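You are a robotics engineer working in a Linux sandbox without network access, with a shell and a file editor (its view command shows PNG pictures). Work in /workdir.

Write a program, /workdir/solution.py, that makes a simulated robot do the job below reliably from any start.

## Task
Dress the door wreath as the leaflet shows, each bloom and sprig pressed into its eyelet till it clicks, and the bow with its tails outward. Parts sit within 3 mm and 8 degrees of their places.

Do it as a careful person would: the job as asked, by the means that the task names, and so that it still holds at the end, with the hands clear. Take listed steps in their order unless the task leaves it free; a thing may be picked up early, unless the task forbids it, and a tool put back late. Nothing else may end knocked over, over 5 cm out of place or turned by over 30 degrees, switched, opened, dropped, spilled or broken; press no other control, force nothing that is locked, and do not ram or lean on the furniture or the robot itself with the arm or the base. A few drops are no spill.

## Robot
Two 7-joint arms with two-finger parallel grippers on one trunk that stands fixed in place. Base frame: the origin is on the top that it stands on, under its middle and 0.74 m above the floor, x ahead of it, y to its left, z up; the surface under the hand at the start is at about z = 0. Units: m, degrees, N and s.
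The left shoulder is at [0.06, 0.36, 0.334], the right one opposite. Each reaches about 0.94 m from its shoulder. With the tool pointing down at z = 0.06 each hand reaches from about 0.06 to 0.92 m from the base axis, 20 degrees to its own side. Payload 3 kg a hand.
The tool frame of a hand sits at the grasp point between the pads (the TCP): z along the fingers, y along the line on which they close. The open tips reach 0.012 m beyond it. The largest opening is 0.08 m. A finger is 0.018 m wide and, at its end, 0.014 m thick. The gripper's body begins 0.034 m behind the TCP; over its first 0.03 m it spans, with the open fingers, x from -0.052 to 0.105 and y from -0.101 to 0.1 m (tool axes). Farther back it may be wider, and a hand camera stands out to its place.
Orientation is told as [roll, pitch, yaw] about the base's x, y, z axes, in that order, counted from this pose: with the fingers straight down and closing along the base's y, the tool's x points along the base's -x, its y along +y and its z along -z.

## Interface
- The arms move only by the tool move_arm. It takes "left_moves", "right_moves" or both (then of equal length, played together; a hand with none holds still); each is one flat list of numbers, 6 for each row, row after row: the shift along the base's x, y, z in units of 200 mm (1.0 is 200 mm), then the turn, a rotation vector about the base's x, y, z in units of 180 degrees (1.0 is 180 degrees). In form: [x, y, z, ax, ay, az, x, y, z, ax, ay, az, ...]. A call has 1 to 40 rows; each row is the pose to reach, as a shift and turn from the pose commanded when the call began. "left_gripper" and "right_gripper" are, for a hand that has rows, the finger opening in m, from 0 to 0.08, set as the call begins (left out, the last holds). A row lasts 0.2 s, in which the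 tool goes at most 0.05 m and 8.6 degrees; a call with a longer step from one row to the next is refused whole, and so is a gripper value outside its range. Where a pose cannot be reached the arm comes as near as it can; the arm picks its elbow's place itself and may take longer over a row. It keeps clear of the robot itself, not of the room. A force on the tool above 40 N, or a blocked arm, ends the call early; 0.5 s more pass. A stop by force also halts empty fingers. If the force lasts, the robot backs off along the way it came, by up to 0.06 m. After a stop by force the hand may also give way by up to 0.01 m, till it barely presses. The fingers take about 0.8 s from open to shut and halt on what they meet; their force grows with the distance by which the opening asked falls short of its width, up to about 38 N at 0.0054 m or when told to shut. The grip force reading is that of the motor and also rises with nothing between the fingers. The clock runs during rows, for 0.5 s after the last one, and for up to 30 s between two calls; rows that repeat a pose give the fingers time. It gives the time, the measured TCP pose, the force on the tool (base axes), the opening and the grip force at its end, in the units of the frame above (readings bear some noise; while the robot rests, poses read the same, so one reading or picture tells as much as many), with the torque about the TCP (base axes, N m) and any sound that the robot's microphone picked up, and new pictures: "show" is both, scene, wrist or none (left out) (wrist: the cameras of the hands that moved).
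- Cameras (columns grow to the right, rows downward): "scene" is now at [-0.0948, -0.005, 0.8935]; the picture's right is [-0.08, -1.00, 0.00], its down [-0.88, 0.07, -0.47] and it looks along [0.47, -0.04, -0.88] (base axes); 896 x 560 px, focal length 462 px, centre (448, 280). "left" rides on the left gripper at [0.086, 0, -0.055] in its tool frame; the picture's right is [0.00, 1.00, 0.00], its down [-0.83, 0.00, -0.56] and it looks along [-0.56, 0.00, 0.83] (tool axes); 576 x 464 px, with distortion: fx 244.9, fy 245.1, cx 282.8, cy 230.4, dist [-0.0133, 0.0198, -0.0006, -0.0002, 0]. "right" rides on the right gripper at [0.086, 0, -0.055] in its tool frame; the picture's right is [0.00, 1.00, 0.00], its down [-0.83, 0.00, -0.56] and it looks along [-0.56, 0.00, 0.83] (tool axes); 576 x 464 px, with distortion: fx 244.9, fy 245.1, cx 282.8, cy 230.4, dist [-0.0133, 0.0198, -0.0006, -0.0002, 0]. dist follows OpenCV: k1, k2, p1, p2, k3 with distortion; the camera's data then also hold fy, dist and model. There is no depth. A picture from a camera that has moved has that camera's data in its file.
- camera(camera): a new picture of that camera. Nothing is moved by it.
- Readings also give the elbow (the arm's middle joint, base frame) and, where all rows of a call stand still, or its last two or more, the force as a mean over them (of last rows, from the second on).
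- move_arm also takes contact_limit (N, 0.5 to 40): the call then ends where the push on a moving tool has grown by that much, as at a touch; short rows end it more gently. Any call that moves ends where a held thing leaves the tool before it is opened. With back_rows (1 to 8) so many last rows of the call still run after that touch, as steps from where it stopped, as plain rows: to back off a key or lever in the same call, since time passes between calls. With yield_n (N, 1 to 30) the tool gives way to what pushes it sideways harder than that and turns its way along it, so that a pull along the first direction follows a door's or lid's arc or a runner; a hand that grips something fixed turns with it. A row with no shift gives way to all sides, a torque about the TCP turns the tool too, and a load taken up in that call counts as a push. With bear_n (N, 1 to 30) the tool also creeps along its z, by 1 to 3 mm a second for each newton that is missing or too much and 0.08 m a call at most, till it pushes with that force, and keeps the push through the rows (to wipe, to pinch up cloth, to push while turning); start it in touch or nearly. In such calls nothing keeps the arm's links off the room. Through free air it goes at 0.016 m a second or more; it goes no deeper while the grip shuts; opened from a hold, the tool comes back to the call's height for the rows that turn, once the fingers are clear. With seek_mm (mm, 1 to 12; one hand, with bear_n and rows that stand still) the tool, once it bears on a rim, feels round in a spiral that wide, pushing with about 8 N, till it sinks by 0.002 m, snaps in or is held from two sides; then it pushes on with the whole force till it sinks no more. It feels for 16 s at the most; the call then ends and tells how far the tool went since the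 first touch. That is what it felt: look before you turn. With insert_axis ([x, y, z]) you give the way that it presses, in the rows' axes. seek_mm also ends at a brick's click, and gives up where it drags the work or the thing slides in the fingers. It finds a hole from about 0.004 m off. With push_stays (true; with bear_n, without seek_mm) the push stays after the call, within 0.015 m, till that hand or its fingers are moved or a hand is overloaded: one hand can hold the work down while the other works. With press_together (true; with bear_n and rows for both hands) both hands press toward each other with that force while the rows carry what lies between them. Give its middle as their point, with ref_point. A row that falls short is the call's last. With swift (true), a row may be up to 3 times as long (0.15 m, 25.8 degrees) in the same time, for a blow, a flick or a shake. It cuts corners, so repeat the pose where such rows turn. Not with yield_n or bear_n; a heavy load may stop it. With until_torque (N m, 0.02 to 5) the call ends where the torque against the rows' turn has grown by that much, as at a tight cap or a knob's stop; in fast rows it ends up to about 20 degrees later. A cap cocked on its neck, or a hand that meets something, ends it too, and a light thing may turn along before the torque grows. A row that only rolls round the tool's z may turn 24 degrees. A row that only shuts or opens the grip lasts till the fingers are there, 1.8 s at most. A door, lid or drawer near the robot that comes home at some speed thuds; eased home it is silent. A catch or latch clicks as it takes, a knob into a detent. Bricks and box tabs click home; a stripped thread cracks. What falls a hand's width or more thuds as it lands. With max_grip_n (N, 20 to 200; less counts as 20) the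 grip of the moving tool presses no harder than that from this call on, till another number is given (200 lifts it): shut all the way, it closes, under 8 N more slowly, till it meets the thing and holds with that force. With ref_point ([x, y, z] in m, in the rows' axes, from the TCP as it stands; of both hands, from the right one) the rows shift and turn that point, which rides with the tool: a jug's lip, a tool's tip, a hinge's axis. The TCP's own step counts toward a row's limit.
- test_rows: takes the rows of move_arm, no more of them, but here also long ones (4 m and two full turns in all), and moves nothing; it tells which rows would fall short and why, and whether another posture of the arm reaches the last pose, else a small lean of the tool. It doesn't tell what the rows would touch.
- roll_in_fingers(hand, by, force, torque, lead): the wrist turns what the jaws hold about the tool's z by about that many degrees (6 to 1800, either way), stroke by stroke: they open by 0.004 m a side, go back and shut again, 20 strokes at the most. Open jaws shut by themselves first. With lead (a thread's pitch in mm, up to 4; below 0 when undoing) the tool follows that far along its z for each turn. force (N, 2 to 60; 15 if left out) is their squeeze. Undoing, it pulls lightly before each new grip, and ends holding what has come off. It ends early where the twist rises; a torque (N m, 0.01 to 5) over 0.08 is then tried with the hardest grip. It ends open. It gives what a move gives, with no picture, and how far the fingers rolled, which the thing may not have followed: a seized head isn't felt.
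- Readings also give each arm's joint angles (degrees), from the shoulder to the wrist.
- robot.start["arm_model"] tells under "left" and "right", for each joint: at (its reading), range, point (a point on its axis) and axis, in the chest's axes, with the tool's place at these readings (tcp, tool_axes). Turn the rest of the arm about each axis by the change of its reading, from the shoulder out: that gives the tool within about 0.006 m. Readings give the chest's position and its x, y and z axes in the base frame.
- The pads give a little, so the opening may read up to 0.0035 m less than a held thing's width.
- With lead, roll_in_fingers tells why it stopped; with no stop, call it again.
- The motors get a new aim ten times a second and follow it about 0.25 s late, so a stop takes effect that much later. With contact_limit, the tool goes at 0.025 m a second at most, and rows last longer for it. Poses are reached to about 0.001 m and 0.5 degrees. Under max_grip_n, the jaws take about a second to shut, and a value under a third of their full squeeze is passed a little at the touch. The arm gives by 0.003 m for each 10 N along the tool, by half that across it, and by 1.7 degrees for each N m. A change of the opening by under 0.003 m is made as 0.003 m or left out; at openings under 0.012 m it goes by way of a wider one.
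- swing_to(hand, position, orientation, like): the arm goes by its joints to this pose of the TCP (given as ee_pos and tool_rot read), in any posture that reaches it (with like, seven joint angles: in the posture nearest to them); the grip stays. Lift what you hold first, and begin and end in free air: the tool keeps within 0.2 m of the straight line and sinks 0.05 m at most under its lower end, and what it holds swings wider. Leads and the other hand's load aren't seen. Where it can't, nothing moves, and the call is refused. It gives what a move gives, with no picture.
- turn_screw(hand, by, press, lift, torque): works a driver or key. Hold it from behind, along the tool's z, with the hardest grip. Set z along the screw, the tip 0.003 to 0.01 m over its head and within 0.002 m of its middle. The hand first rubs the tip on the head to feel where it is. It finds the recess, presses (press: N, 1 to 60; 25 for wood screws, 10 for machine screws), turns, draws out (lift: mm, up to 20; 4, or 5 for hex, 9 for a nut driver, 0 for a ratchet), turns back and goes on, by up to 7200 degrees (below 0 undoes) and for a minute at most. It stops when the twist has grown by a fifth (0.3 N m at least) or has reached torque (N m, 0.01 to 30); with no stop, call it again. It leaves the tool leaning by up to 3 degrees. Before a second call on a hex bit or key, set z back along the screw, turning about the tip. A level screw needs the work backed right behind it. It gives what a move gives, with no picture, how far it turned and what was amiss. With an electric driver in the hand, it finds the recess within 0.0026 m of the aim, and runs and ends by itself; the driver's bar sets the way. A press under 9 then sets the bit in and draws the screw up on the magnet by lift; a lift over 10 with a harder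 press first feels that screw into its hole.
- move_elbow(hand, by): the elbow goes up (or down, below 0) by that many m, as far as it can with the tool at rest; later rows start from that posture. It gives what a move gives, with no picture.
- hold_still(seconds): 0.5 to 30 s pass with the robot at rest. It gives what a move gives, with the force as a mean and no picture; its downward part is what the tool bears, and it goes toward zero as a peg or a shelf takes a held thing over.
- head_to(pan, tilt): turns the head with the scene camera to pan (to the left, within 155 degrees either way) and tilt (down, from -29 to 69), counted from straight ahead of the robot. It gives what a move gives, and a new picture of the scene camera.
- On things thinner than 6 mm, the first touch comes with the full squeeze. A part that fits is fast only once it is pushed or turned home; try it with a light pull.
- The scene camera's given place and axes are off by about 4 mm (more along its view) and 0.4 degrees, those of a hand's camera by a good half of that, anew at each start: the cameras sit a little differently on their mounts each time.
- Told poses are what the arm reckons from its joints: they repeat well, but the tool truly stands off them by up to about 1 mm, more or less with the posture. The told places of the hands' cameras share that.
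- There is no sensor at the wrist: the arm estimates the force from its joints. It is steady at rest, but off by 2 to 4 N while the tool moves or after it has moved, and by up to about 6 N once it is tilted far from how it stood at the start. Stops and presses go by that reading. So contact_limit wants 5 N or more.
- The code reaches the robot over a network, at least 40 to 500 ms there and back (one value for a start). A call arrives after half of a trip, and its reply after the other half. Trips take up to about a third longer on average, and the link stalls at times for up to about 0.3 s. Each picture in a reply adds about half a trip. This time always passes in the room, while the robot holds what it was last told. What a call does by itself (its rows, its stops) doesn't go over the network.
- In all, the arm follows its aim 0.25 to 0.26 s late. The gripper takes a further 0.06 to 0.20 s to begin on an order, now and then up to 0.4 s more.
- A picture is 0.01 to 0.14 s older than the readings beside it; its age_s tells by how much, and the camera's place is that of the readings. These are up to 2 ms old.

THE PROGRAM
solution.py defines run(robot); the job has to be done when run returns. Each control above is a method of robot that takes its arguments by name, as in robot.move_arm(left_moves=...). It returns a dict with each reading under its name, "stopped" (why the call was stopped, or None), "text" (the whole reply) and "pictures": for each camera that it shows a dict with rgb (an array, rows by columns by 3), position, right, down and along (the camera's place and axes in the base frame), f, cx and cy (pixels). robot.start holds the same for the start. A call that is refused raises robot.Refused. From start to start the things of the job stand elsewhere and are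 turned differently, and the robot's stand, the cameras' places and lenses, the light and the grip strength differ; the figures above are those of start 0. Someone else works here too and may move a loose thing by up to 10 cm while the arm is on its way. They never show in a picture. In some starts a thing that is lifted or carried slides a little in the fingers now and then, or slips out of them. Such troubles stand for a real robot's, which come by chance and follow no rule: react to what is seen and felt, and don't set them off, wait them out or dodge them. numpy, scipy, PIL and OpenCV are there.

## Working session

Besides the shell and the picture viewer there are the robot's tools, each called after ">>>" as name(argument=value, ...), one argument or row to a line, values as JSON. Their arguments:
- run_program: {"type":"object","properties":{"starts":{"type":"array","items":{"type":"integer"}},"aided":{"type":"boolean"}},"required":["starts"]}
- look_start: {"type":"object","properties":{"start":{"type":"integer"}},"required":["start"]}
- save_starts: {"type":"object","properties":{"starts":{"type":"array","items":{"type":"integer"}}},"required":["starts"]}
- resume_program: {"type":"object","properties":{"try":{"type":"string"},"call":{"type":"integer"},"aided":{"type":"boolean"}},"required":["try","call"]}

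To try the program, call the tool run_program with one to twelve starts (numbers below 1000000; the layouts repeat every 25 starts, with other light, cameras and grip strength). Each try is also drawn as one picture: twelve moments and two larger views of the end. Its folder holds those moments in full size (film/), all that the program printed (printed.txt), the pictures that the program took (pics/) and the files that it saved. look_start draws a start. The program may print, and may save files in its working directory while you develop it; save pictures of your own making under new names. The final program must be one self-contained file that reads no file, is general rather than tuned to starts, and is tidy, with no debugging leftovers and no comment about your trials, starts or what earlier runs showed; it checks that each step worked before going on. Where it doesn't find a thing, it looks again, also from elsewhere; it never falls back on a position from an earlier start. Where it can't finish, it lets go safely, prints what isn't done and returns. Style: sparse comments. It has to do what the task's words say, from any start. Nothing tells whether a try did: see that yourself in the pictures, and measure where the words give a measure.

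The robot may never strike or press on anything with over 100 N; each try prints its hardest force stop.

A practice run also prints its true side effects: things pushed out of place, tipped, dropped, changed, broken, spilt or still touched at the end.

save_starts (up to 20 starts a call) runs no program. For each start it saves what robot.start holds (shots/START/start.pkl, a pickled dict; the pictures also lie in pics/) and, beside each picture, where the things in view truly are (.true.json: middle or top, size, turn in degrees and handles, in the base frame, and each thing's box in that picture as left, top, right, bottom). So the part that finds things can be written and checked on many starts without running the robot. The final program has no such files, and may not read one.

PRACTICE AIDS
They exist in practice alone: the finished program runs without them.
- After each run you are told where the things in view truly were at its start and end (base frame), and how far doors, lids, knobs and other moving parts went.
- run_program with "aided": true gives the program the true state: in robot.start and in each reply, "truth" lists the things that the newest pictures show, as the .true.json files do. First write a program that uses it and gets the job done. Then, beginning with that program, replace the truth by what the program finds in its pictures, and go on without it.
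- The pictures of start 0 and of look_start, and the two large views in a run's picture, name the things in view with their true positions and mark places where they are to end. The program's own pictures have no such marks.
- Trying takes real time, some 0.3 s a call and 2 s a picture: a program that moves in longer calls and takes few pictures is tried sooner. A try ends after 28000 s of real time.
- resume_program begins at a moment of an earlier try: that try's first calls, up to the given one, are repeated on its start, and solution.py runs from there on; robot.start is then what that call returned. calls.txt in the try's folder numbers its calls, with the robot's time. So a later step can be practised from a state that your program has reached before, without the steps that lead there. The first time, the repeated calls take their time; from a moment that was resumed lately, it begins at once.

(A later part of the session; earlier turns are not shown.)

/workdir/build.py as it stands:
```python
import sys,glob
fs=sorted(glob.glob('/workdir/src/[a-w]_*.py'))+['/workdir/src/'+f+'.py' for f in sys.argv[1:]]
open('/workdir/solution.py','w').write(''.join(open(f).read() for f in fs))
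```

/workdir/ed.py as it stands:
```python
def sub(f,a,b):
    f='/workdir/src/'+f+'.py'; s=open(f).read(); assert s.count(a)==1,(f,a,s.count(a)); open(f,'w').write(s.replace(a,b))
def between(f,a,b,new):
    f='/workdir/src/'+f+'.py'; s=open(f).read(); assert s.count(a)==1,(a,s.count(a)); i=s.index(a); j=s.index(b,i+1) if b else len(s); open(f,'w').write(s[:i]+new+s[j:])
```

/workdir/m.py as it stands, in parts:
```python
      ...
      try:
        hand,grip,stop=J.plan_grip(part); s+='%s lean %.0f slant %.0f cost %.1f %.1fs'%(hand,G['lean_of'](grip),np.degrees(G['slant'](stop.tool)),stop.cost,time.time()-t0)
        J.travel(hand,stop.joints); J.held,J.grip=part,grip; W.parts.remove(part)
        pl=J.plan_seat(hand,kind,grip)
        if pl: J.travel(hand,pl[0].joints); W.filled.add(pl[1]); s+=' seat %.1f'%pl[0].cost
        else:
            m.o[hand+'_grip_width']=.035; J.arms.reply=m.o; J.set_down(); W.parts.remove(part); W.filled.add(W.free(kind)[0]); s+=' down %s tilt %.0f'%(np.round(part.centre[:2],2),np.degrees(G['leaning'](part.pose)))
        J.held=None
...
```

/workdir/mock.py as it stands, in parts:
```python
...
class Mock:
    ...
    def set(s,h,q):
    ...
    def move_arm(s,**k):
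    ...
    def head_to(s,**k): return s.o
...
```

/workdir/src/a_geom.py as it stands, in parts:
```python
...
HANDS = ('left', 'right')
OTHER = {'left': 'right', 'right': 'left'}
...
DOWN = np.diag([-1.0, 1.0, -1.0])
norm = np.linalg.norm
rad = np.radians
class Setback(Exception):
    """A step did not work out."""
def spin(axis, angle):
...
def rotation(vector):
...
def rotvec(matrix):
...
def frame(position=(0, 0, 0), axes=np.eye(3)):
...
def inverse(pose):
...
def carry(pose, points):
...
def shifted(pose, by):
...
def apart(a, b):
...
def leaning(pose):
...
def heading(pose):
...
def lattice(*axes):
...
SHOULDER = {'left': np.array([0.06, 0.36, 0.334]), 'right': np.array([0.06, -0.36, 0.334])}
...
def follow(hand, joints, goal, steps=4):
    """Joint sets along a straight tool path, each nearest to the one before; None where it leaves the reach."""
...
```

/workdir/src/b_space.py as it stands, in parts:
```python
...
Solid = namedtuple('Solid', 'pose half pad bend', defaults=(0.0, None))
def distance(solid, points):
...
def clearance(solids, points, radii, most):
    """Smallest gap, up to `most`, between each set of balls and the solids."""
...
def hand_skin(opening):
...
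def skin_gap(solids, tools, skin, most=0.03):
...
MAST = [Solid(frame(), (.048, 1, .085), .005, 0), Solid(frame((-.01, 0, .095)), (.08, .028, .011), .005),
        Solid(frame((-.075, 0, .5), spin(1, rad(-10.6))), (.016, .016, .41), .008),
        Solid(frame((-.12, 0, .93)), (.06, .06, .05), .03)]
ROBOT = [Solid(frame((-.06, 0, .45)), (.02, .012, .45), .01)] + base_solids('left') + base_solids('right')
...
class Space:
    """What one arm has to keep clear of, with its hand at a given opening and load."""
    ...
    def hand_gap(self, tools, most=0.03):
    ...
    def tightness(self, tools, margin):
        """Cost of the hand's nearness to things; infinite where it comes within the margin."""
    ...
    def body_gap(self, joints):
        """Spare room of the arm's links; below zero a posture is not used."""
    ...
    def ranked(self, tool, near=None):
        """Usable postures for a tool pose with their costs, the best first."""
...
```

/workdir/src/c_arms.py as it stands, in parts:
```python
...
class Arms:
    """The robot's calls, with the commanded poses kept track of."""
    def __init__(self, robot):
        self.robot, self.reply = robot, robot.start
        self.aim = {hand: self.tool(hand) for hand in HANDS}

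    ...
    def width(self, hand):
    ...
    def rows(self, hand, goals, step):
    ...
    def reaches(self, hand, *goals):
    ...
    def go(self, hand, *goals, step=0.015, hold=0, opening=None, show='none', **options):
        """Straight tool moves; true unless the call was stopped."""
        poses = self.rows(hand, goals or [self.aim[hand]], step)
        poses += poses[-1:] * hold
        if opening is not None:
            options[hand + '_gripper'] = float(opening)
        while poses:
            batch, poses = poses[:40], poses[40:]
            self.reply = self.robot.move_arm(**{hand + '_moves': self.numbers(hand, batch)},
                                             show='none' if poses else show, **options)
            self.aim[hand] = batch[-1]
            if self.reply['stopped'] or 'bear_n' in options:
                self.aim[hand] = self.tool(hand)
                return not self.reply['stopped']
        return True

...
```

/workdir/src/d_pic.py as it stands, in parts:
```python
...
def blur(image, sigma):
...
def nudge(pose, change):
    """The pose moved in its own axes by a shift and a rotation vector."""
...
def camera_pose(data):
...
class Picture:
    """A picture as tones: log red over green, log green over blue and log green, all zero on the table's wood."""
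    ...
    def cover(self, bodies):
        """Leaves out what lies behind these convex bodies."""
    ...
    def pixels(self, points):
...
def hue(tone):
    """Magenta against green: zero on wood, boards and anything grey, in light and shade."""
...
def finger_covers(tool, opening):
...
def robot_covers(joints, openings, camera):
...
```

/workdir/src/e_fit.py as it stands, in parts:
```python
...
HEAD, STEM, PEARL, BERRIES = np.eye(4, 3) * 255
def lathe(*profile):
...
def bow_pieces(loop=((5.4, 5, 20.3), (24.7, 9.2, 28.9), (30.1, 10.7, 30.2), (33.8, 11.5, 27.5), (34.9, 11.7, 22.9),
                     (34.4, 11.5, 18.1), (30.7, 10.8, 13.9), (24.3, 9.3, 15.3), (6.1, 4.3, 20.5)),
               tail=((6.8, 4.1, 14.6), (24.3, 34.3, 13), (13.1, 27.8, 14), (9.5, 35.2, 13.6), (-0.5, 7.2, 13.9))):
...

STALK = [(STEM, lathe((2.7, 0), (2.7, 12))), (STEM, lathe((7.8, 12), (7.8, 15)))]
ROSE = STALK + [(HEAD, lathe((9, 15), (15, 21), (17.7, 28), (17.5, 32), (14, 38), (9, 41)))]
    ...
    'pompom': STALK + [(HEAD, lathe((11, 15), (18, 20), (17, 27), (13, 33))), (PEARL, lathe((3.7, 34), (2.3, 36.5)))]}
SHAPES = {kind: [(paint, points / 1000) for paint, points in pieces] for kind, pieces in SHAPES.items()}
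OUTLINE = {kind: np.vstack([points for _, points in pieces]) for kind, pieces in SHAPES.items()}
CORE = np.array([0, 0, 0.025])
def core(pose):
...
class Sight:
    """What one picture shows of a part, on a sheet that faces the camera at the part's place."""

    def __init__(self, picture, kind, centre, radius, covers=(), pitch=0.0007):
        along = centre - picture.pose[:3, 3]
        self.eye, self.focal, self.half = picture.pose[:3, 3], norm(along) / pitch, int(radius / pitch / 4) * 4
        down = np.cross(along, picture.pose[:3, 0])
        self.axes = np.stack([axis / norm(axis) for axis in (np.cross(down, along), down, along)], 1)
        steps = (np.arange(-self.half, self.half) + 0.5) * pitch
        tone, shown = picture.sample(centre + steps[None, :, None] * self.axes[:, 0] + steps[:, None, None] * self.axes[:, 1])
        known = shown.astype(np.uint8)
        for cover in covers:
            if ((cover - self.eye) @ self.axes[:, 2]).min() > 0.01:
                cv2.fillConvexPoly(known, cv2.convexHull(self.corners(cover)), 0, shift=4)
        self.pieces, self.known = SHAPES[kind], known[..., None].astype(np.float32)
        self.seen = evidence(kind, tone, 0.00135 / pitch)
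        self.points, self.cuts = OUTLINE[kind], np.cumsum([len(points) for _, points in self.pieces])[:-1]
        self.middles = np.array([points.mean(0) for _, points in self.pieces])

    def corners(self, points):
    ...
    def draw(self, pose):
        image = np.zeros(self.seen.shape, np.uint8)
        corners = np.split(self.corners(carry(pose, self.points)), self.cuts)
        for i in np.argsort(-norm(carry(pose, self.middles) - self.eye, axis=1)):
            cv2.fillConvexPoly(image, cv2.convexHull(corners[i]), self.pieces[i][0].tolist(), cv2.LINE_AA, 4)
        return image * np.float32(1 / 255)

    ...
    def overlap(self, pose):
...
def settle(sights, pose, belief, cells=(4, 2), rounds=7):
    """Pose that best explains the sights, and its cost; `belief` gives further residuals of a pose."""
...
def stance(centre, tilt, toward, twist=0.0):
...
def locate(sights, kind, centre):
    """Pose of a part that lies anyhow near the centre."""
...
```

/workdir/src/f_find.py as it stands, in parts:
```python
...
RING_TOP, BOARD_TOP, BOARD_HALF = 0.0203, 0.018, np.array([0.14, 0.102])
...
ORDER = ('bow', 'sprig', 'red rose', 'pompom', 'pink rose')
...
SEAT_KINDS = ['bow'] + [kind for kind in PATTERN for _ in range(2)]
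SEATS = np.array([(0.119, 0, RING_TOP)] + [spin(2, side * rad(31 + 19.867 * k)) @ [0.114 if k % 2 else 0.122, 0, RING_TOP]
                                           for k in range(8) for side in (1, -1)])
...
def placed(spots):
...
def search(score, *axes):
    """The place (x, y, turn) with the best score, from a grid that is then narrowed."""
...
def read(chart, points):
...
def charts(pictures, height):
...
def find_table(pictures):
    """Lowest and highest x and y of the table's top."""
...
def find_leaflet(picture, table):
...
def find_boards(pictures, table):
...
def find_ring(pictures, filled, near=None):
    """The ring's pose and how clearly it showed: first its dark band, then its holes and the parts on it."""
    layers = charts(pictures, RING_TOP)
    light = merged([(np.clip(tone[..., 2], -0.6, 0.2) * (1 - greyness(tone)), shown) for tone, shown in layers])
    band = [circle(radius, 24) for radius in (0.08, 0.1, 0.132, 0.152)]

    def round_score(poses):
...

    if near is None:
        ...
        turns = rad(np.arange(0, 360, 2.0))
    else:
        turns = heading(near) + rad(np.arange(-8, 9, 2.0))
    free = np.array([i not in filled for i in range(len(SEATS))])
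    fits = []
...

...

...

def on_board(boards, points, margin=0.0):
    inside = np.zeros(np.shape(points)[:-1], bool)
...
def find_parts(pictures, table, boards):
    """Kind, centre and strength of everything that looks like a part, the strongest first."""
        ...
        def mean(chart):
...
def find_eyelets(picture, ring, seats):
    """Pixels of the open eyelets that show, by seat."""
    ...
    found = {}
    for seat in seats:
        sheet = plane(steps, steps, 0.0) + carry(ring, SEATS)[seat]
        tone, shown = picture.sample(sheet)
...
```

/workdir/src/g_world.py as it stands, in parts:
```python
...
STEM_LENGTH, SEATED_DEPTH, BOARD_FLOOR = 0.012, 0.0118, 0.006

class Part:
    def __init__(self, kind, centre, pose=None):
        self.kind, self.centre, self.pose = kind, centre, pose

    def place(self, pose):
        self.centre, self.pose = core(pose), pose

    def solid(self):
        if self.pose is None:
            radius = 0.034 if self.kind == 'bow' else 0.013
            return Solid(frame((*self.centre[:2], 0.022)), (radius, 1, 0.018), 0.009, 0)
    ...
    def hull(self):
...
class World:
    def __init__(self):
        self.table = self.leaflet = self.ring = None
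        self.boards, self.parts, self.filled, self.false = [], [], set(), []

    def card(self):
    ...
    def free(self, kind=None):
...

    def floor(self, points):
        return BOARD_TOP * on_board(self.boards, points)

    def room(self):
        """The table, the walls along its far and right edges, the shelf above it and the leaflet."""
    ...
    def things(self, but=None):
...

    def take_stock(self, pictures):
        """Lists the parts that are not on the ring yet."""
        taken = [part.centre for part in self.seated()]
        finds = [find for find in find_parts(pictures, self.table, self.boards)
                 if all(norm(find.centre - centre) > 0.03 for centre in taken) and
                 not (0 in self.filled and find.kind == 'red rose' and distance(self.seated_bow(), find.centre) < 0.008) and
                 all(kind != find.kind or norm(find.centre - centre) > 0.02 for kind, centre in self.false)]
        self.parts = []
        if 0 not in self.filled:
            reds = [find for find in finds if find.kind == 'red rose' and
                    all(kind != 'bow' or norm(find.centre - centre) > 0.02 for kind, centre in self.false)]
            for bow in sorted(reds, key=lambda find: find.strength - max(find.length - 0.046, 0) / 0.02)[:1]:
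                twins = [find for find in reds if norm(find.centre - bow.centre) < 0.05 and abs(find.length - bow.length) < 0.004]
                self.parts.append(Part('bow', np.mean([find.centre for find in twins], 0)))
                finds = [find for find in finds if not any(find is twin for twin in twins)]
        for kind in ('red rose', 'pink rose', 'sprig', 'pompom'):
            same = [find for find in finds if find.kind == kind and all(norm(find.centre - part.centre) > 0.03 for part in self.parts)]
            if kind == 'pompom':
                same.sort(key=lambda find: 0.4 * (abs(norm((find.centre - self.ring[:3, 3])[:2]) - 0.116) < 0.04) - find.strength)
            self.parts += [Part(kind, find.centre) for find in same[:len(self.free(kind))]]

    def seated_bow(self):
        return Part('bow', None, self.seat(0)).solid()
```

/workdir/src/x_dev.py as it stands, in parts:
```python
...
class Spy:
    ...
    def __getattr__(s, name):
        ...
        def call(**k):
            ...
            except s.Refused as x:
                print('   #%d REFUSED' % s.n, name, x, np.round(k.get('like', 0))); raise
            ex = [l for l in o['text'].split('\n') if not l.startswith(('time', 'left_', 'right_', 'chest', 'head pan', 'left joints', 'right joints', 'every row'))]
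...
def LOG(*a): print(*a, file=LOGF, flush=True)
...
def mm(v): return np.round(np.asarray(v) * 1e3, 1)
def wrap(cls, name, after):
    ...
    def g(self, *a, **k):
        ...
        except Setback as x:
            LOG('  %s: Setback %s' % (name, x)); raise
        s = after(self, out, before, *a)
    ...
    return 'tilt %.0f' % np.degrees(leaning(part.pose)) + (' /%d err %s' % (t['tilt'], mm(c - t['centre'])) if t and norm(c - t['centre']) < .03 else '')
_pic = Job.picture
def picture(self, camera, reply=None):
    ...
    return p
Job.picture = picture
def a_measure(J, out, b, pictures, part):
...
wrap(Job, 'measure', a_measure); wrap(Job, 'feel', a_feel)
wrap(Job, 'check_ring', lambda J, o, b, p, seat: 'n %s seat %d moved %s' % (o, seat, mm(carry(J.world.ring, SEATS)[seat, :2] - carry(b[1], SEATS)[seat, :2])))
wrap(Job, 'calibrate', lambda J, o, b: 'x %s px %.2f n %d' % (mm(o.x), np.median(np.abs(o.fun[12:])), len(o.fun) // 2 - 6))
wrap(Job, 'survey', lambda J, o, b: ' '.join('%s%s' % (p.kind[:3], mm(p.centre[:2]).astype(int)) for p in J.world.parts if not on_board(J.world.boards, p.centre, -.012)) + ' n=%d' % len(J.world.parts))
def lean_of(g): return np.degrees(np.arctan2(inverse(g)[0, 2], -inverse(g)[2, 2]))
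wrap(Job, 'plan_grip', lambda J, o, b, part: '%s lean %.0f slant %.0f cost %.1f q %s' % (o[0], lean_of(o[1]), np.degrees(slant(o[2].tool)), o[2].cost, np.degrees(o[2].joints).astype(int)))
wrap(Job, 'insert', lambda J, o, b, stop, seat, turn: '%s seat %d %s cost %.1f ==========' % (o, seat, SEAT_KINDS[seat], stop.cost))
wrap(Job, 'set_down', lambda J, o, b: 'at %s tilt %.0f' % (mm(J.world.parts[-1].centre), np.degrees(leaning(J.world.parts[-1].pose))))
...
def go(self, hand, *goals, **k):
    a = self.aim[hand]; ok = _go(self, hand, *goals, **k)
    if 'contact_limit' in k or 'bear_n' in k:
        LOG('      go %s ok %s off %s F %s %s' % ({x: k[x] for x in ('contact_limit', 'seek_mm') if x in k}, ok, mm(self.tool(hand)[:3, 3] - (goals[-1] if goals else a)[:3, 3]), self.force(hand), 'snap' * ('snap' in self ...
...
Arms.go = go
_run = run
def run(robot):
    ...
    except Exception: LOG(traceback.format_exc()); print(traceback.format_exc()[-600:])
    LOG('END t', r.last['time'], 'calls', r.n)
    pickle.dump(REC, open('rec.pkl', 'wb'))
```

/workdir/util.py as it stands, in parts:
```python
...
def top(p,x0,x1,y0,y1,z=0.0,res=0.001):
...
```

```bash
cd /workdir && cp -r src src_021 && python - <<'E'
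from ed import *
between('e_fit','STALK = [','SHAPES = {kind: [(paint','''STALK = [(STEM, lathe((2.5, 0), (2.5, 12))), (STEM, lathe((7.4, 12.2), (7.4, 15)))]
ROSE = STALK + [(HEAD, lathe((8.8, 15.3), (15.5, 20.5), (18, 28.1), (18.2, 32.6), (13.9, 37.5), (8.7, 40.1)))]
SHAPES = {
    'bow': bow_pieces(), 'red rose': ROSE, 'pink rose': ROSE,
    'sprig': STALK + [(STEM, lathe((6.7, 15.4), (16.6, 22.4), (16.2, 25.1), (13.7, 29.9))),
                      (BERRIES, lathe((8, 29.8), (7, 33), (4, 36.2)))],
    'pompom': STALK + [(HEAD, lathe((11, 15), (18.6, 19.4), (17.7, 26.6), (12.9, 33))),
                       (PEARL, lathe((2.6, 34.6), (1.8, 36.2)))]}
''')
sub('e_fit','def __init__(self, picture, kind, centre, radius, covers=(), pitch=0.0007):\n','def __init__(self, picture, kind, centre, radius, covers=(), pitch=0.0007, floor=0.0):\n')
sub('e_fit',"self.pieces, self.known = SHAPES[kind], known","self.pieces, self.floor, self.known = SHAPES[kind], floor, known")
sub('e_fit',"corners = np.split(self.corners(carry(pose, self.points)), self.cuts)","corners = np.split(self.corners(np.maximum(carry(pose, self.points), [-9, -9, self.floor])), self.cuts)")

between('f_find','    free = np.array([i not in filled','def on_board','''    free = np.array([seat not in filled for seat in range(len(SEATS))])
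    tints = np.array([{'sprig': -1, 'pompom': 0}.get(kind, 1) for kind in SEAT_KINDS]) * ~free
    fits = []
    for (tone, shown), (above, shown_above) in zip(layers, charts(pictures, RING_TOP + 0.013)):
        spots = np.clip(np.abs(blur(tone[..., 2], 4.5) - blur(tone[..., 2], 1.6)), 0, 0.3) * shown
        spots, tint = np.float32(spots - blur(spots, 6)), blur(np.clip(hue(above), -0.4, 0.4) * shown_above, 4)

        def seat_score(poses):
            seats = carry(poses, SEATS)
            return (read(spots, seats) * free + 0.4 * read(tint, seats) * tints).mean(1)

        fits.append(search(seat_score, *(near[:2, 3, None] + np.arange(-0.016, 0.017, 0.004)), turns))
    return max(fits, key=lambda fit: fit[1])[0]


''')
sub('f_find','"""The ring\'s pose and how clearly it showed: first its dark band, then its holes and the parts on it."""','"""The ring\'s pose: first from its dark band, then from its holes and the parts on it."""')

between('g_world','class Part:','    def solid','''class Part:
    """A part that is not on the ring yet; a pegged one still stands in its hole in a board."""

    def __init__(self, kind, centre, pose=None):
        self.kind, self.centre, self.pose, self.pegged, self.failures = kind, centre, pose, False, 0

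    def place(self, pose):
        self.centre, self.pose = core(pose), pose

''')
sub('g_world','self.boards, self.parts, self.filled, self.false = [], [], set(), []','self.boards, self.parts, self.filled, self.mistaken = [], [], set(), []')
sub('g_world','''    def floor(self, points):
        return BOARD_TOP * on_board(self.boards, points)
''','''    def floor(self, points, margin=0.0):
        return BOARD_TOP * on_board(self.boards, points, margin)

    def over_ring(self, point, margin):
        return abs(norm((point - self.ring[:3, 3])[:2]) - 0.116) < 0.023 + margin

    def seat_under(self, part):
        """The eyelet of its own kind in which a part stands without having clicked, if any."""
        for seat in self.free(part.kind):
            off = inverse(self.seat(seat)) @ part.pose
            if norm(off[:2, 3]) < 0.004 and off[2, 3] < 0.01 and leaning(off) < rad(20) and (seat or off[0, 0] > 0):
                return seat
''')
between('g_world','    def take_stock',None,'''    def take_stock(self, pictures):
        """Lists the parts that are not on the ring yet; those that have not moved keep what is known of them."""
        def mistaken(kind, find):
            return any(kind == name and norm(find.centre - centre) < 0.02 for name, centre in self.mistaken)

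        seated = [part.solid() for part in self.seated()]
        finds = [find for find in find_parts(pictures, self.table, self.boards)
                 if all(distance(solid, find.centre) > 0.008 for solid in seated)]
        parts, reds = [], [find for find in finds if find.kind == 'red rose' and not mistaken('bow', find)]
        if reds and self.free('bow'):
            bow = min(reds, key=lambda find: find.strength - max(find.length - 0.046, 0) / 0.02)
            loops = [find for find in reds if norm(find.centre - bow.centre) < 0.05 and abs(find.length - bow.length) < 0.004]
            parts.append(Part('bow', np.mean([find.centre for find in loops], 0)))
        twin = {'red rose': 'pink rose', 'pink rose': 'red rose'}
        finds = [find._replace(kind=twin.get(find.kind)) if mistaken(find.kind, find) else find for find in finds]
        for kind in ('red rose', 'pink rose', 'sprig', 'pompom'):
            same = [find for find in finds if find.kind == kind and all(norm(find.centre - part.centre) > 0.03 for part in parts)]
            if kind == 'pompom':
                same.sort(key=lambda find: 0.4 * self.over_ring(find.centre, 0.017) - find.strength)
            parts += [Part(kind, find.centre) for find in same[:len(self.free(kind))]]
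        self.parts = [next((old for old in self.parts if old.kind == part.kind and
                            norm((old.centre - part.centre)[:2]) < 0.012), part) for part in parts]
''')
E
cat > src/h_job.py <<'E'


# ---------------------------------------------------------------- looking

def pointing(position, yaw=0.0, pitch=0.0):
    """A tool that points down, turned about the vertical and leant so that its camera rises."""
    return frame(position, spin(2, yaw) @ spin(1, pitch) @ DOWN)


class Watcher:
    """Moves the hands about above the table and keeps the picture of the world up to date."""

    def __init__(self, robot):
        self.robot, self.arms, self.world = robot, Arms(robot), World()
        self.mount = {hand: inverse(self.arms.tool(hand)) @ camera_pose(robot.start['pictures'][hand]) for hand in HANDS}
        self.wood, self.rest = {}, {}
        self.hand = self.held = self.grip = None

    def space(self, hand, solids=None, skin=None):
        """Room for a hand among these solids; by default, for travelling above everything on the table."""
        if skin is None:
            skin = hand_skin(self.arms.width(hand))
            if self.held:
                points = carry(inverse(self.grip), OUTLINE[self.held.kind][::3])
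                skin = np.vstack([skin, np.c_[points, np.full(len(points), 0.002)]])
        other = OTHER[hand]
        joints = self.rest[other] if other == self.hand else self.arms.joints(other)
        return Space(hand, self.world.room() + (solids or [Solid(frame((0, 0, -1)), (2, 2, 1.055))]), joints, skin)

    def use(self, hand):
        """Makes this the working hand; the other one rests out of the way."""
        if self.hand not in (None, hand):
            self.arms.travel(self.space(self.hand), self.rest[self.hand])
        self.hand = hand

    def travel(self, hand, joints):
        self.use(hand)
        self.arms.travel(self.space(hand), joints)

    def picture(self, camera, reply=None):
        arms = self.arms
        data = (reply or arms.reply)['pictures'][camera]
        covers = robot_covers({hand: arms.joints(hand) for hand in HANDS}, {hand: arms.width(hand) for hand in HANDS}, camera)
        pose = camera_pose(data)
        if camera in HANDS:
            pose = arms.tool(camera) @ self.mount[camera]
            covers += finger_covers(arms.tool(camera), arms.width(camera))
        if self.world.leaflet is not None:
            covers.append(self.world.card())
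        picture = Picture(data, pose, covers, self.wood.get(camera))
        self.wood[camera] = picture.wood
        return picture

    def view(self, hands, target, before=(), reach=0.17):
        """A list with a picture of the target from a side other than those before; empty if no hand gets there."""
        options, used = [], [(target - old.pose[:3, 3]) / norm(target - old.pose[:3, 3]) for old in before]
        for hand in hands:
            space, near = self.space(hand), self.arms.joints(hand)
            for yaw in rad(np.arange(-180, 180, 30)):
                for pitch, length in ((0, 1), (-15, 1.15), (20, 1.15), (0, 1.4), (40, 1.3), (20, 1.8)):
                    axes = pointing((0, 0, 0), yaw, rad(pitch))
                    eye = axes @ self.mount[hand]
                    sightline = eye[:3, :3] @ [0, -0.07, 1]
                    tool = shifted(axes, target - eye[:3, 3] - reach * length * sightline)
                    new = min([norm(sightline - old) for old in used], default=1)
                    if new < 0.4 or space.hand_gap(tool) < 0.015:
                        continue
                    joints, costs = space.ranked(tool, near)
                    if len(joints):
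                        options.append((costs[0] + 0.6 * (hand != self.hand) + length - 2 * min(new, 0.85), hand, joints[0]))
                        break
        if not options:
            return []
        _, hand, joints = min(options, key=lambda option: option[0])
        self.travel(hand, joints)
        self.arms.go(hand, show='wrist')
        return [self.picture(hand)]

    def view_ring(self, hands, before=()):
        return self.view(hands, carry(self.world.ring, [[0, 0, RING_TOP]])[0], before, 0.21)

    def prepare(self):
        """Brings both hands to rest high up, where their cameras and the head's overlook the table."""
        arms, world = self.arms, self.world
        world.table = find_table([self.picture('scene', self.robot.head_to(pan=0, tilt=65))])
        for hand in HANDS:
            arms.go(hand, pointing((0.38, np.clip(arms.aim[hand][1, 3], -0.36, 0.5), 0.34)), step=0.04, opening=0.056)
            space = self.space(hand)
            self.rest[hand] = space.ranked(pointing((0.27, SHOULDER[hand][1], 0.5), 0, rad(15)))[0][0]
            arms.travel(space, self.rest[hand])

    def survey(self, thorough=False):
        """Finds everything anew; a thorough survey also looks into the corners and round the robot's feet."""
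        self.use(None)
        world, pictures = self.world, [self.picture('scene', self.robot.head_to(pan=0, tilt=65))]
        self.arms.reply = self.robot.move_arm(left_moves=[0.0] * 6, right_moves=[0.0] * 6, show='wrist')
        pictures += [self.picture(hand) for hand in HANDS]
        world.table = find_table(pictures)
        world.leaflet = find_leaflet(pictures[0], world.table)
        for picture in pictures:
            picture.cover([world.card()])
        world.boards = find_boards(pictures, world.table)
        known, world.ring = world.ring, find_ring(pictures, world.filled)
        if known is not None and np.less(apart(known, world.ring), (0.014, rad(5))).all():
            world.ring = known
        if known is not None and (thorough or world.ring is not known):
            for picture in self.view_ring(HANDS):
                world.ring = find_ring([picture], world.filled, world.ring)
                self.check_ring(picture)
                pictures.append(picture)
        if thorough:
            (_, right), (far, left) = world.table
            for spot in ((0.05, 0.16), (0.05, -0.16), (0.05, 0.56), (0.05, -0.56), (far - 0.2, left - 0.15), (far - 0.2, right + 0.15)):
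                pictures += self.view(HANDS, np.r_[spot, 0.02], reach=0.26)
        world.take_stock(pictures)

    def calibrate(self):
        """Finds the ring's exact pose and how each camera sits on its hand, from eyelets seen from three sides."""
        world, seen = self.world, []
        for hand in HANDS:
            pictures = []
            for _ in range(3):
                pictures += self.view_ring([hand], pictures)
            for picture in pictures:
                ring = find_ring([picture], world.filled, world.ring)
                seen.append((hand, picture, picture.pose, find_eyelets(picture, ring, world.free())))
        if sum(len(eyelets) >= 6 for *_, eyelets in seen) < 4:
            raise Setback('the ring does not show clearly')

        def residuals(x):
            seats, out = carry(world.ring @ placed(x[12:]), SEATS), [x[:12] / np.tile([0.006] * 3 + [0.012] * 3, 2)]
            for hand, picture, pose, eyelets in seen:
                picture.pose = nudge(pose, x[6 * HANDS.index(hand):][:6])
                out += [picture.pixels(seats[seat]) - pixel for seat, pixel in eyelets.items()]
            return np.concatenate(out)

        fit = least_squares(residuals, np.zeros(15), loss='soft_l1', f_scale=0.7, x_scale=1e-3)
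        if np.median(np.abs(fit.fun[12:])) > 0.6:
            raise Setback('the views of the ring do not agree')
        self.mount = {hand: nudge(self.mount[hand], fit.x[6 * i:][:6]) for i, hand in enumerate(HANDS)}
        world.ring = world.ring @ placed(fit.x[12:])
        return fit

    def check_ring(self, picture, seat=0):
        """Corrects the ring's pose by its open eyelets, above all those near a seat; false if they do not bear it out."""
        world = self.world
        eyelets = find_eyelets(picture, world.ring, world.free())

        def residuals(x):
            seats = carry(world.ring @ placed(x), SEATS)
            return np.concatenate([x / [0.005, 0.005, 0.01]] + [
                (picture.pixels(seats[other]) - pixel) / (0.4 + 8 * norm(SEATS[other] - SEATS[seat]))
                for other, pixel in eyelets.items()])

        fit = least_squares(residuals, np.zeros(3), loss='cauchy', f_scale=2, x_scale=1e-3)
        agreed = [other for other, miss in zip(eyelets, norm(fit.fun[3:].reshape(-1, 2), axis=1)) if miss < 2.5]
        if len(agreed) > 0.6 * len(eyelets) and (seat in agreed or len(agreed) >= 3):
            world.ring = world.ring @ placed(fit.x)
            return len(agreed)
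        return False

    def sights(self, pictures, part, pitch=0.0007):
        world = self.world
        covers = [other.hull() for other in world.parts + world.seated() if other.centre is not part.centre and
                  norm(other.centre - part.centre) > 0.01 and
                  (other.kind in ('sprig', 'bow') or part.kind in ('bow', other.kind) or 'rose' in part.kind and 'rose' in other.kind)]
        floor = RING_TOP if world.over_ring(part.centre, -0.008) else world.floor(part.centre, -0.02)
        radius = 0.062 if part.kind == 'bow' else 0.044
        return [Sight(picture, part.kind, part.centre, radius, covers, pitch, floor) for picture in pictures]

    def missing(self, part):
        self.world.mistaken.append((part.kind, part.centre))
        return Setback('the %s is not where it was seen' % part.kind)

    def spot(self, picture, part):
        """Moves a part's centre to where this picture shows it."""
        world = self.world
        others = [other.solid() for other in world.parts + world.seated() if other is not part]
        finds = [find for find in find_parts([picture], world.table, world.boards)
                 if find.kind == part.kind.replace('bow', 'red rose') and
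                 norm(find.centre - part.centre) < (0.02 if part.pegged else 0.07) and
                 all(distance(solid, find.centre) > 0 for solid in others)]
        if not finds:
            raise self.missing(part)
        best = max(finds, key=lambda find: find.strength - 6 * norm(find.centre - part.centre))
        span = 0.05 if part.kind == 'bow' else 0.001
        part.centre = np.mean([find.centre for find in finds if norm(find.centre - best.centre) < span], 0)

    def measure(self, pictures, part):
        """Sets a resting part's pose from close pictures."""
        world, sights = self.world, self.sights(pictures, part)
        pose = stance(part.centre * [1, 1, 0] + CORE + BOARD_FLOOR * Z, 0, 0) if part.pegged else locate(sights, part.kind, part.centre)
        pegged = on_board(world.boards, pose[:3, 3], -0.01)
        if leaning(pose) < rad(15) and (pegged or part.kind != 'bow') and not world.over_ring(part.centre, 0):
            height = part.pegged * BOARD_FLOOR or min([0, BOARD_FLOOR, BOARD_TOP] * np.array(pegged), key=lambda z: abs(z - pose[2, 3]))
            pose = settle(sights, pose, lambda trial: np.r_[200 * trial[:2, 2], 8000 * (trial[2, 3] - height)], (8, 4, 2))[0]
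        fits = [sight.overlap(pose) for sight in sights]
        if np.mean(fits) < 0.55 or fits[-1] < 0.45:
            raise self.missing(part)
        part.place(pose)
        return fits

    def feel(self, picture):
        """Updates how the held part sits in the fingers and tells how well that matches the picture."""
        tool, part, before = self.arms.tool(self.hand), self.held, inverse(self.grip)
        part.place(tool @ before)
        sights, into = self.sights([picture], part, 0.00045), inverse(tool)

        # One camera cannot tell a shift along the tool's x from one along its z.
        def belief(trial):
            now = into @ trial
            turn = rotvec(now[:3, :3] @ before[:3, :3].T)
            return np.r_[(core(now) - core(before)) * [30000, 0, 3000], 8000 * core(now)[1], turn * [60, 300, 60]]

        part.place(settle(sights, part.pose, belief, (8, 4, 2))[0])
        self.grip = inverse(part.pose) @ tool
        picture.cover([part.hull()])
        return sights[0].overlap(part.pose)
E
cat > src/i_job.py <<'E'


# ---------------------------------------------------------------- the job

HOVER, NEAR = 0.075, 0.035
OPENING = {kind: 0.08 if kind == 'bow' else 0.056 for kind in ORDER}
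WIDTH = {kind: 0.07 if kind == 'bow' else 0.035 for kind in ORDER}
Stop = namedtuple('Stop', 'cost tool joints index')
Plan = namedtuple('Plan', 'cost hand grip stop true')


def true_grips(kind):
    """Tool poses in a part's frame that pinch its head's widest round, their lean from its axis and their flaws."""
    waist = {'bow': 0.023, 'sprig': 0.022, 'pompom': 0.023}.get(kind, 0.029)
    turns = (90, 270) if kind == 'bow' else range(0, 360, 15)
    turn, lean, across, deep = lattice(rad(turns), rad(np.arange(-175, 180, 5)), (-.006, 0, .006), (0, .003, .0065, .0095)).T
    axes = spin(2, turn) @ spin(1, lean) @ DOWN
    flaws = 200 * np.abs(across) + 150 * np.abs(deep - max(0.0285 - waist, 0.002)) + 1.0 * (deep > 0.008)
    return frame(waist * Z - across[:, None] * axes[:, :, 0] - deep[:, None] * axes[:, :, 2], axes), lean, flaws


def rough_grips(part):
    """Level pinches of a part however it lies, good only for taking it out of a tight spot, and their flaws."""
    yaw, pitch, across, deep = lattice(rad(np.arange(0, 360, 10)), rad(np.arange(-30, 61, 5)), (-.005, 0, .005), (.002, .005, .008)).T
    tools = pointing(part.solid().pose[:3, 3], yaw, pitch)
    tools = shifted(tools, -across[:, None] * tools[:, :3, 0] - deep[:, None] * tools[:, :3, 2])
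    return inverse(part.pose) @ tools, 200 * np.abs(across) + 150 * deep + 4 * np.abs(tools[:, :3, 1] @ part.pose[:3, 2])


def slant(tools):
    return np.arccos(np.clip(-tools[..., 2, 2], -1, 1))


class Job(Watcher):
    def __init__(self, robot):
        super().__init__(robot)
        self.shunned = []

    def best_stop(self, space, tools, costs):
        """The best of these tool poses that the arm can come straight down to, with the joints above it."""
        near, best, tried = self.arms.joints(space.hand), None, []
        for index in costs.argsort():
            if np.isinf(costs[index]) or len(tried) > 250 or (best and costs[index] > best.cost - 1.0):
                break
            if tried and np.abs(tools[tried] - tools[index]).max((1, 2)).min() < 0.05:
                continue
            tried.append(index)
            for joints, strain in list(zip(*space.ranked(tools[index], near)))[:12:4]:
                path = follow(space.hand, joints, shifted(tools[index], HOVER * Z), 3)
                if path is not None and space.body_gap(path).min() > 0:
                    if not best or costs[index] + strain < best.cost:
                        best = Stop(costs[index] + strain, tools[index], path[-1], index)
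                    break
        return best

    def plan_seat(self, hand, kind, grip):
        world = self.world
        turns = [0.0] if kind == 'bow' else rad(np.arange(0, 360, 10))
        seats = [(seat, turn) for seat in world.free(kind) for turn in turns]
        tools = np.array([world.seat(seat, turn) for seat, turn in seats]) @ grip
        space = self.space(hand, world.things(self.held), hand_skin(min(WIDTH[kind] + 0.008, 0.08)))
        stop = self.best_stop(space, tools, space.tightness(tools, 0.0015))
        return stop and (stop, *seats[stop.index])

    def plan_grip(self, part):
        """The best grip that can seat the part, else one that can stand it up, else one that can move it at all."""
        spaces = [self.space(hand, self.world.things(part), hand_skin(OPENING[part.kind])) for hand in HANDS]

        def rate(grips, costs):
            tools = part.pose @ grips
            usable = slant(tools) < rad(62)
            usable[usable] = skin_gap([part.solid()], tools[usable], hand_skin(OPENING[part.kind] + 0.004)) > 0.001
            for tool in self.shunned:
                usable &= np.abs(tools - tool).max((1, 2)) > 0.15
            costs = np.where(usable, costs + 2 * slant(tools) ** 2, np.inf)
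            costs[usable] += spaces[0].tightness(tools[usable], 0.002)
            return tools, costs

        grips, lean, flaws = true_grips(part.kind)
        beyond = np.maximum(np.maximum(lean - rad(45), -lean - rad(28)), 0)
        tools, costs = rate(grips, flaws + 2 * np.abs(lean + rad(10)) + 12 * beyond)
        plans = []
        for space in spaces:
            left = costs.copy()
            for _ in range(6):
                stop = self.best_stop(space, tools, left)
                if not stop:
                    break
                seat = self.plan_seat(space.hand, part.kind, grips[stop.index])
                plans.append(Plan(stop.cost + (seat[0].cost if seat else 12), space.hand, grips[stop.index], stop, True))
                if seat or beyond[stop.index] > rad(15):
                    break
                left[np.abs(lean - lean[stop.index]) < rad(7)] = np.inf
        if not plans:
            grips, flaws = rough_grips(part)
            tools, costs = rate(grips, flaws)
            stops = [(space.hand, self.best_stop(space, tools, costs)) for space in spaces]
            plans = [Plan(stop.cost, hand, grips[stop.index], stop, False) for hand, stop in stops if stop]
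        if not plans:
            raise Setback('the %s is out of reach' % part.kind)
        return min(plans, key=lambda plan: plan.cost + 0.5 * (plan.hand != self.hand))

    def grasp(self, part):
        """Looks at a part closely and shuts the fingers on it; true if the grip is one that can press it home."""
        arms, pictures = self.arms, []
        if part.pegged:
            part.pose = stance(part.centre * [1, 1, 0] + CORE + BOARD_FLOOR * Z, 0, 0)
        else:
            for _ in range(2):
                for picture in self.view(HANDS, part.centre, pictures):
                    self.spot(picture, part)
                    pictures.append(picture)
            if not pictures:
                raise Setback('no hand gets a look at the %s' % part.kind)
            self.measure(pictures, part)
        for _ in range(3):
            planned, plan = part.pose, self.plan_grip(part)
            hand = plan.hand
            self.travel(hand, plan.stop.joints)
            arms.go(hand, shifted(plan.stop.tool, HOVER * Z), opening=OPENING[part.kind], hold=1, show='wrist')
            pictures.append(self.picture(hand))
            if part.pegged:
                self.spot(pictures[-1], part)
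            self.measure(pictures, part)
            if (norm(core(planned) - part.centre) < (0.012 if part.pegged else 0.004) and
                    planned[:3, 2] @ part.pose[:3, 2] > np.cos(rad(8))):
                break

        def target():
            pose = part.pose
            if part.kind != 'bow':
                pose = frame(pose[:3, 3], rotation(np.cross(planned[:3, 2], pose[:3, 2])) @ planned[:3, :3])
            return pose @ plan.grip

        if not arms.reaches(hand, shifted(target(), NEAR * Z), target()):
            self.shunned.append(plan.stop.tool)
            raise Setback('the %s arm does not get down to the %s' % (hand, part.kind))
        arms.go(hand, shifted(target(), NEAR * Z), show='wrist', step=0.02)
        self.measure(pictures + [self.picture(hand)], part)
        if not arms.go(hand, shifted(target(), 0.028 * Z), target(), step=0.005, contact_limit=8):
            self.shunned.append(plan.stop.tool)
            raise Setback('the %s hand touched something beside the %s' % (hand, part.kind))
        arms.go(hand, opening=0)
        self.held, self.grip = part, inverse(part.pose) @ arms.tool(hand)
        self.world.parts.remove(part)
        self.check_hold()
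        return plan.true and abs(arms.width(hand) - WIDTH[part.kind]) < 0.005

    def check_hold(self):
        if self.held and self.arms.width(self.hand) < 0.003:
            kind, self.held = self.held.kind, None
            raise Setback('the %s is not in the fingers' % kind)

    def lift(self, height=HOVER):
        start = self.arms.aim[self.hand]
        self.arms.go(self.hand, shifted(start, 0.018 * Z), step=0.006)
        self.arms.go(self.hand, shifted(start, height * Z), show='wrist')
        self.check_hold()
        return self.picture(self.hand)

    def let_go(self):
        arms, hand = self.arms, self.hand
        arms.go(hand, shifted(arms.tool(hand), 0.0003 * Z))
        arms.go(hand, opening=min(max(arms.width(hand), WIDTH[self.held.kind]) + 0.009, 0.08), hold=1)
        self.held = None
        return self.lift()

    def above(self, seat, height):
        """Tool pose that holds the part upright with its tip so high over a seat."""
        pose = self.arms.aim[self.hand] @ inverse(self.grip)
        upright = rotation(np.cross(pose[:3, 2], Z)) @ pose[:3, :3]
        if seat == 0:
            upright = self.world.seat(0)[:3, :3]
        return frame(carry(self.world.ring, SEATS)[seat] + height * Z, upright) @ self.grip

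    def depth(self):
        """How far the held part's tip is below the ring's top."""
        return RING_TOP - (self.arms.tool(self.hand) @ inverse(self.grip))[2, 3]

    def enter(self, stop, seat):
        """Brings the held part's stem into the mouth of an eyelet; true if it went in."""
        arms, hand = self.arms, self.hand
        self.travel(hand, stop.joints)
        for height in (0.045, 0.012):
            arms.go(hand, self.above(seat, height), show='wrist')
            self.check_hold()
            picture = self.picture(hand)
            if self.feel(picture) < 0.45:
                raise Setback('the %s has turned in the fingers' % self.held.kind)
            if not self.check_ring(picture, seat) and height > 0.03:
                raise Setback('the ring is not where it was')
        arms.go(hand, self.above(seat, 0.004), step=0.005)
        arms.go(hand, self.above(seat, -0.0045), step=0.003, contact_limit=7)
        self.check_hold()
        if self.depth() < 0.0018:
            arms.go(hand, hold=1, bear_n=8, seek_mm=4, insert_axis=[0, 0, -1])
        return self.depth() > 0.0018

    def press(self, seat):
        """Presses the held part home, lets go and checks that it sits there."""
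        arms, world, hand, part = self.arms, self.world, self.hand, self.held
        arms.go(hand, shifted(arms.tool(hand), (self.depth() - SEATED_DEPTH - 0.0075) * Z), step=0.003, contact_limit=26)
        home = 'snap' in arms.heard or (part.failures and self.depth() > SEATED_DEPTH - 0.001)
        arms.heard = ''
        part.place(arms.tool(hand) @ inverse(self.grip))
        picture = self.let_go()
        if not home:
            world.parts.append(part)
            raise Setback('the %s did not click' % part.kind)
        world.filled.add(seat)
        self.check_ring(picture, seat)
        if self.sights([picture], part)[0].overlap(part.pose) < 0.4:
            raise Setback('the %s does not show in its eyelet' % part.kind)

    def set_down(self):
        """Puts the held part on a clear spot, as nearly upright as the hand can turn it."""
        arms, world, hand, part = self.arms, self.world, self.hand, self.held
        (_, right), (far, left) = world.table
        spots = lattice(np.arange(0.14, far - 0.12, 0.02), np.arange(right + 0.15, left - 0.12, 0.02), [0])
        spots[:, 2] = world.floor(spots)
        raised = spots[:, 2] > 0
        spots = spots[~raised | on_board(world.boards, spots, -0.05)]
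        solids = world.room()[1:] + world.things() + MAST + ROBOT
        flat = clearance(solids, spots[:, None] + 0.012 * Z, np.zeros(1), 0.1)
        tall = clearance([solid for solid in solids if solid.half[0] != BOARD_HALF[0]], spots[:, None] + 0.012 * Z, np.zeros(1), 0.1)
        worth = (40 * np.where(spots[:, 2] > 0, tall - 0.02, flat) - 2 * norm(spots - arms.tool(hand)[:3, 3], axis=1) -
                 6 * np.abs(norm((spots - SHOULDER[hand])[:, :2], axis=1) - 0.38) - 40 * np.maximum(0.24 - spots[:, 0], 0) ** 2)
        held = inverse(self.grip)
        pitches = np.r_[rad(np.arange(-35, 56, 5)), np.arctan2(held[0, 2], -held[2, 2])]
        index, yaw, pitch = lattice(worth.argsort()[::-1][:16:2], rad(np.arange(-180, 180, 20)), pitches).T
        spots, worth = spots[index.astype(int)], worth[index.astype(int)]
        tools = pointing(spots, yaw, pitch)
        lowest = carry(tools @ held, OUTLINE[part.kind])[..., 2].min(-1)
        tools = shifted(tools, np.c_[(spots - core(tools @ held))[:, :2], spots[:, 2] - lowest])
        tilt = leaning(tools @ held)
        costs = worth.max() - worth + np.where(tilt < rad(4), 0, 4 + 8 * np.abs(tilt - rad(50)))
        space = self.space(hand, world.things(), hand_skin(min(WIDTH[part.kind] + 0.01, 0.08)))
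        stop = self.best_stop(space, tools, costs + space.tightness(tools, 0.0015))
        if not stop:
            raise Setback('no room to set the %s down' % part.kind)
        self.travel(hand, stop.joints)
        arms.go(hand, shifted(stop.tool, 0.012 * Z))
        self.check_hold()
        arms.go(hand, shifted(stop.tool, -0.002 * Z), step=0.002, contact_limit=6)
        part.place(arms.tool(hand) @ held)
        part.pegged = False
        self.let_go()
        world.parts.append(part)

    def fit(self, part):
        """Takes a part to its eyelet, setting it down in between where the grip has to change."""
        for _ in range(5):
            true = self.grasp(part)
            seat = self.world.seat_under(part)
            self.arms.heard = ''
            if seat is not None:
                return self.press(seat)
            picture = self.lift()
            for _ in range(3 if true and self.feel(picture) > 0.45 else 0):
                plan = self.plan_seat(self.hand, part.kind, self.grip)
                if not plan:
                    break
                stop, seat, _ = plan
                if self.enter(stop, seat):
                    return self.press(seat)
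                self.lift(0.06)
            self.set_down()
        raise Setback('the %s does not go in' % part.kind)

    def clear_hand(self):
        """Raises the working hand off the table and puts down what it holds."""
        if self.hand:
            arms = self.arms
            if arms.width(self.hand) < 0.003:
                self.held = None
            arms.go(self.hand, shifted(arms.tool(self.hand), max(0.1 - arms.tool(self.hand)[2, 3], 0) * Z), step=0.008)
            if self.held:
                self.set_down()
            arms.go(self.hand, opening=0.056)

    def persist(self, step, times):
        """Tries a step; after each setback the hand is cleared and the table looked over anew."""
        for attempt in range(times):
            try:
                if attempt:
                    self.clear_hand()
                    self.survey(thorough=self.short)
                    self.short = False
                step()
                return True
            except Setback as setback:
                print('Setback:', setback)
        return False

    def fit_next(self, kind):
        world = self.world
        parts = [part for part in world.parts if part.kind == kind]
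        if not parts:
            self.short, world.mistaken = True, []
            raise Setback('no %s in sight' % kind)
        part = min(parts, key=lambda part: (part.failures, part.pegged, (part.centre[1] > world.ring[1, 3]) != (self.hand == 'left')))
        try:
            self.fit(part)
        except Setback:
            part.failures, part.pegged = part.failures + 1, False
            raise

    def dress(self):
        world, self.short = self.world, False
        self.prepare()
        self.survey()
        for part in world.parts:
            part.pegged = part.kind != 'bow' and bool(on_board(world.boards, part.centre, -0.02))
        if self.persist(self.calibrate, 3):
            for kind in ORDER:
                while world.free(kind) and self.persist(lambda: self.fit_next(kind), 7):
                    pass
        self.clear_hand()
        self.use(None)


def run(robot):
    job = Job(robot)
    try:
        job.dress()
    except (Setback, robot.Refused) as setback:
        print('Stopped:', setback)
    for kind in ORDER:
        if job.world.free(kind):
            print('Not done: %d x %s' % (len(job.world.free(kind)), kind))
E
python - <<'E'
from ed import *
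sub('c_arms',"self.robot, self.reply = robot, robot.start\n","self.robot, self.reply, self.heard = robot, robot.start, ''\n")
sub('c_arms',"            self.aim[hand] = batch[-1]\n","            self.aim[hand], self.heard = batch[-1], self.heard + self.reply['text']\n")
sub('f_find',"    for seat in seats:\n        sheet","    for seat in set(seats) - {0}:\n        sheet")
s=open('src/x_dev.py').read()
s=s.replace("_pic = Job.picture","_pic = Watcher.picture").replace("Job.picture = picture","Watcher.picture = picture")
s=s.replace("lambda J, o, b, p, seat: 'n %s","lambda J, o, b, p, seat=0: 'n %s").replace("wrap(Job, 'survey', lambda J, o, b:","wrap(Job, 'survey', lambda J, o, b: 'ring %s %.1f ' % (mm(J.world.ring[:2, 3]), np.degrees(heading(J.world.ring))) +")
s=s.replace("(o[0], lean_of(o[1]), np.degrees(slant(o[2].tool)), o[2].cost, np.degrees(o[2].joints).astype(int))","(o.hand + ' ROUGH' * (not o.true), lean_of(o.grip), np.degrees(slant(o.stop.tool)), o.stop.cost, np.degrees(o.stop.joints).astype(int))")
s=s.replace("wrap(Job, 'insert', lambda J, o, b, stop, seat, turn: '%s seat %d %s cost %.1f ==========' % (o, seat, SEAT_KINDS[seat], stop.cost))","wrap(Job, 'enter', lambda J, o, b, stop, seat: '%s seat %d depth %.1f cost %.1f slant %.0f' % (o, seat, J.depth() * 1e3, stop.cost, np.degrees(slant(stop.tool))))\nwrap(Job, 'press', lambda J, o, b, seat: 'seat %d %s ==========' % (seat, SEAT_KINDS[seat]))\nwrap(Job, 'fit_next', lambda *a: '')")
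s=s.replace("    if 'contact_limit' in k or 'bear_n' in k:","    if k.get('contact_limit') in (7, 26, 6) or 'bear_n' in k or not ok:")
s=s.replace("            LOG('  %s: Setback %s' % (name, x)); raise","            if not hasattr(x, 'told'): x.told = LOG('#%d t%.0f %s: Setback %s' % (self.robot.n, self.robot.last['time'], name, x))\n            raise")
s=s.replace("print('   #%d REFUSED' % s.n","LOG('   #%d REFUSED' % s.n")
s=s.replace("    LOG('END t'","""    try:
        J = JOBS[0]; J.survey(); o = r.head_to(pan=0, tilt=65); rows = []
        ring = [t for t in o.get('truth', []) if 'ring' in t['name']]
        if ring:
            F = frame(np.array(ring[0]['centre']) * [1, 1, 0], J.world.ring[:3, :3]); S = carry(F, SEATS)
            for t in o['truth']:
                d = norm(S[:, :2] - t['centre'][:2], axis=1)
                if d.min() < .02: rows.append('%d:%s z%.0f t%d' % (d.argmin(), t['name'].split()[-1][:3], t['centre'][2] * 1e3, t['tilt']))
        LOG('FINAL', len(J.world.filled), ' '.join(sorted(rows, key=lambda r: int(r.split(':')[0]))))
    except Exception: LOG(traceback.format_exc())
    LOG('END t'""")
s=s.replace("_run = run","JOBS = []\nwrap(Job, 'prepare', lambda J, o, b: JOBS.append(J))\n_run = run")
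open('src/x_dev.py','w').write(s)
s=open('m.py').read()
s=s.replace("hand,grip,stop=J.plan_grip(part); s+='%s lean","pg=J.plan_grip(part); hand,grip,stop=pg.hand,pg.grip,pg.stop; s+='ROUGH '*(not pg.true)+'%s lean").replace("pl=J.plan_seat(hand,kind,grip)","pl=pg.true and J.plan_seat(hand,kind,grip)").replace("J.set_down();","J.lift=lambda:0; J.set_down();")
open('m.py','w').write(s)
E
python build.py x_dev; time python m.py 4 9 18 5 19 2>&1 | cut -c1-170
```

```text
4 bow [0.514 0.308] r0.457 tilt 0: left lean -10 slant 10 cost 3.2 0.1s seat 1.5 0.6s
4 pompom [0.199 0.304] r0.150 tilt 49: ROUGH right lean 26 slant 20 cost 5.4 0.8s down [ 0.42 -0.46] tilt 49 5.5s
4 pompom [ 0.193 -0.202] r0.207 tilt 0: left lean -10 slant 10 cost 1.3 0.8s seat 1.7 1.5s
4 pink rose [ 0.184 -0.278] r0.149 tilt 0: left lean -20 slant 20 cost 2.6 0.6s seat 1.5 0.8s
9 bow [0.464 0.282] r0.411 tilt 0: right lean -10 slant 10 cost 1.9 0.1s seat 1.8 0.5s
9 sprig [0.348 0.416] r0.294 tilt 49: left lean -25 slant 24 cost 4.1 0.6s seat 2.0 0.7s
9 pompom [0.18  0.331] r0.123 tilt 0:  !!! the pompom is out of reach 0.6s
9 pompom [ 0.183 -0.23 ] r0.179 tilt 0: left lean -10 slant 10 cost 1.6 0.6s seat 1.6 0.6s
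18 bow [0.51 0.37] r0.450 tilt 0: left lean -20 slant 20 cost 2.7 0.1s seat 2.0 0.7s
18 sprig [ 0.407 -0.375] r0.347 tilt 53: ROUGH left lean 56 slant 5 cost 3.0 1.0s down [0.32 0.02] tilt 48 1.1s
18 red rose [0.175 0.325] r0.120 tilt 0:  !!! the red rose is out of reach 0.6s
18 pompom [ 0.19  -0.199] r0.207 tilt 0: left lean -10 slant 10 cost 1.3 0.7s seat 1.6 0.8s
18 pink rose [ 0.167 -0.273] r0.138 tilt 0: left lean -25 slant 25 cost 3.4 0.8s seat 1.5 1.0s
5 bow [0.427 0.061] r0.474 tilt 0: right lean -10 slant 10 cost 1.5 0.2s down [ 0.22 -0.72] tilt 0 1.3s
5 sprig [ 0.423 -0.054] r0.475 tilt 63:  !!! the sprig is out of reach 1.0s
5 sprig [ 0.343 -0.64 ] r0.399 tilt 51: right lean -15 slant 36 cost 2.8 0.5s seat 2.2 1.6s
5 pompom [0.061 0.07 ] r0.290 tilt 0: right lean -25 slant 25 cost 2.8 0.6s seat 2.3 0.9s
5 pompom [ 0.128 -0.49 ] r0.147 tilt 0: right lean -15 slant 15 cost 4.0 0.5s seat 2.1 0.9s
5 pink rose [ 0.134 -0.568] r0.221 tilt 0: right lean -10 slant 10 cost 2.1 0.8s seat 1.7 1.4s
19 bow [0.468 0.3  ] r0.412 tilt 0: right lean -10 slant 10 cost 1.9 0.1s seat 1.8 0.5s
19 sprig [0.298 0.465] r0.260 tilt 151: right lean -115 slant 36 cost 25.3 0.5s down [ 0.42 -0.46] tilt 85 1.9s
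19 red rose [0.084 0.189] r0.173 tilt 179: right lean -130 slant 49 cost 31.0 0.4s down [ 0.42 -0.46] tilt 100 2.9s
19 pompom [ 0.172 -0.277] r0.139 tilt 0: left lean -25 slant 25 cost 3.5 0.6s seat 2.4 1.7s
19 pompom [0.157 0.252] r0.145 tilt 0: right lean -20 slant 20 cost 2.7 0.5s seat 2.3 1.2s
real	0m43.649s
user	0m42.231s
sys	0m2.065s
```

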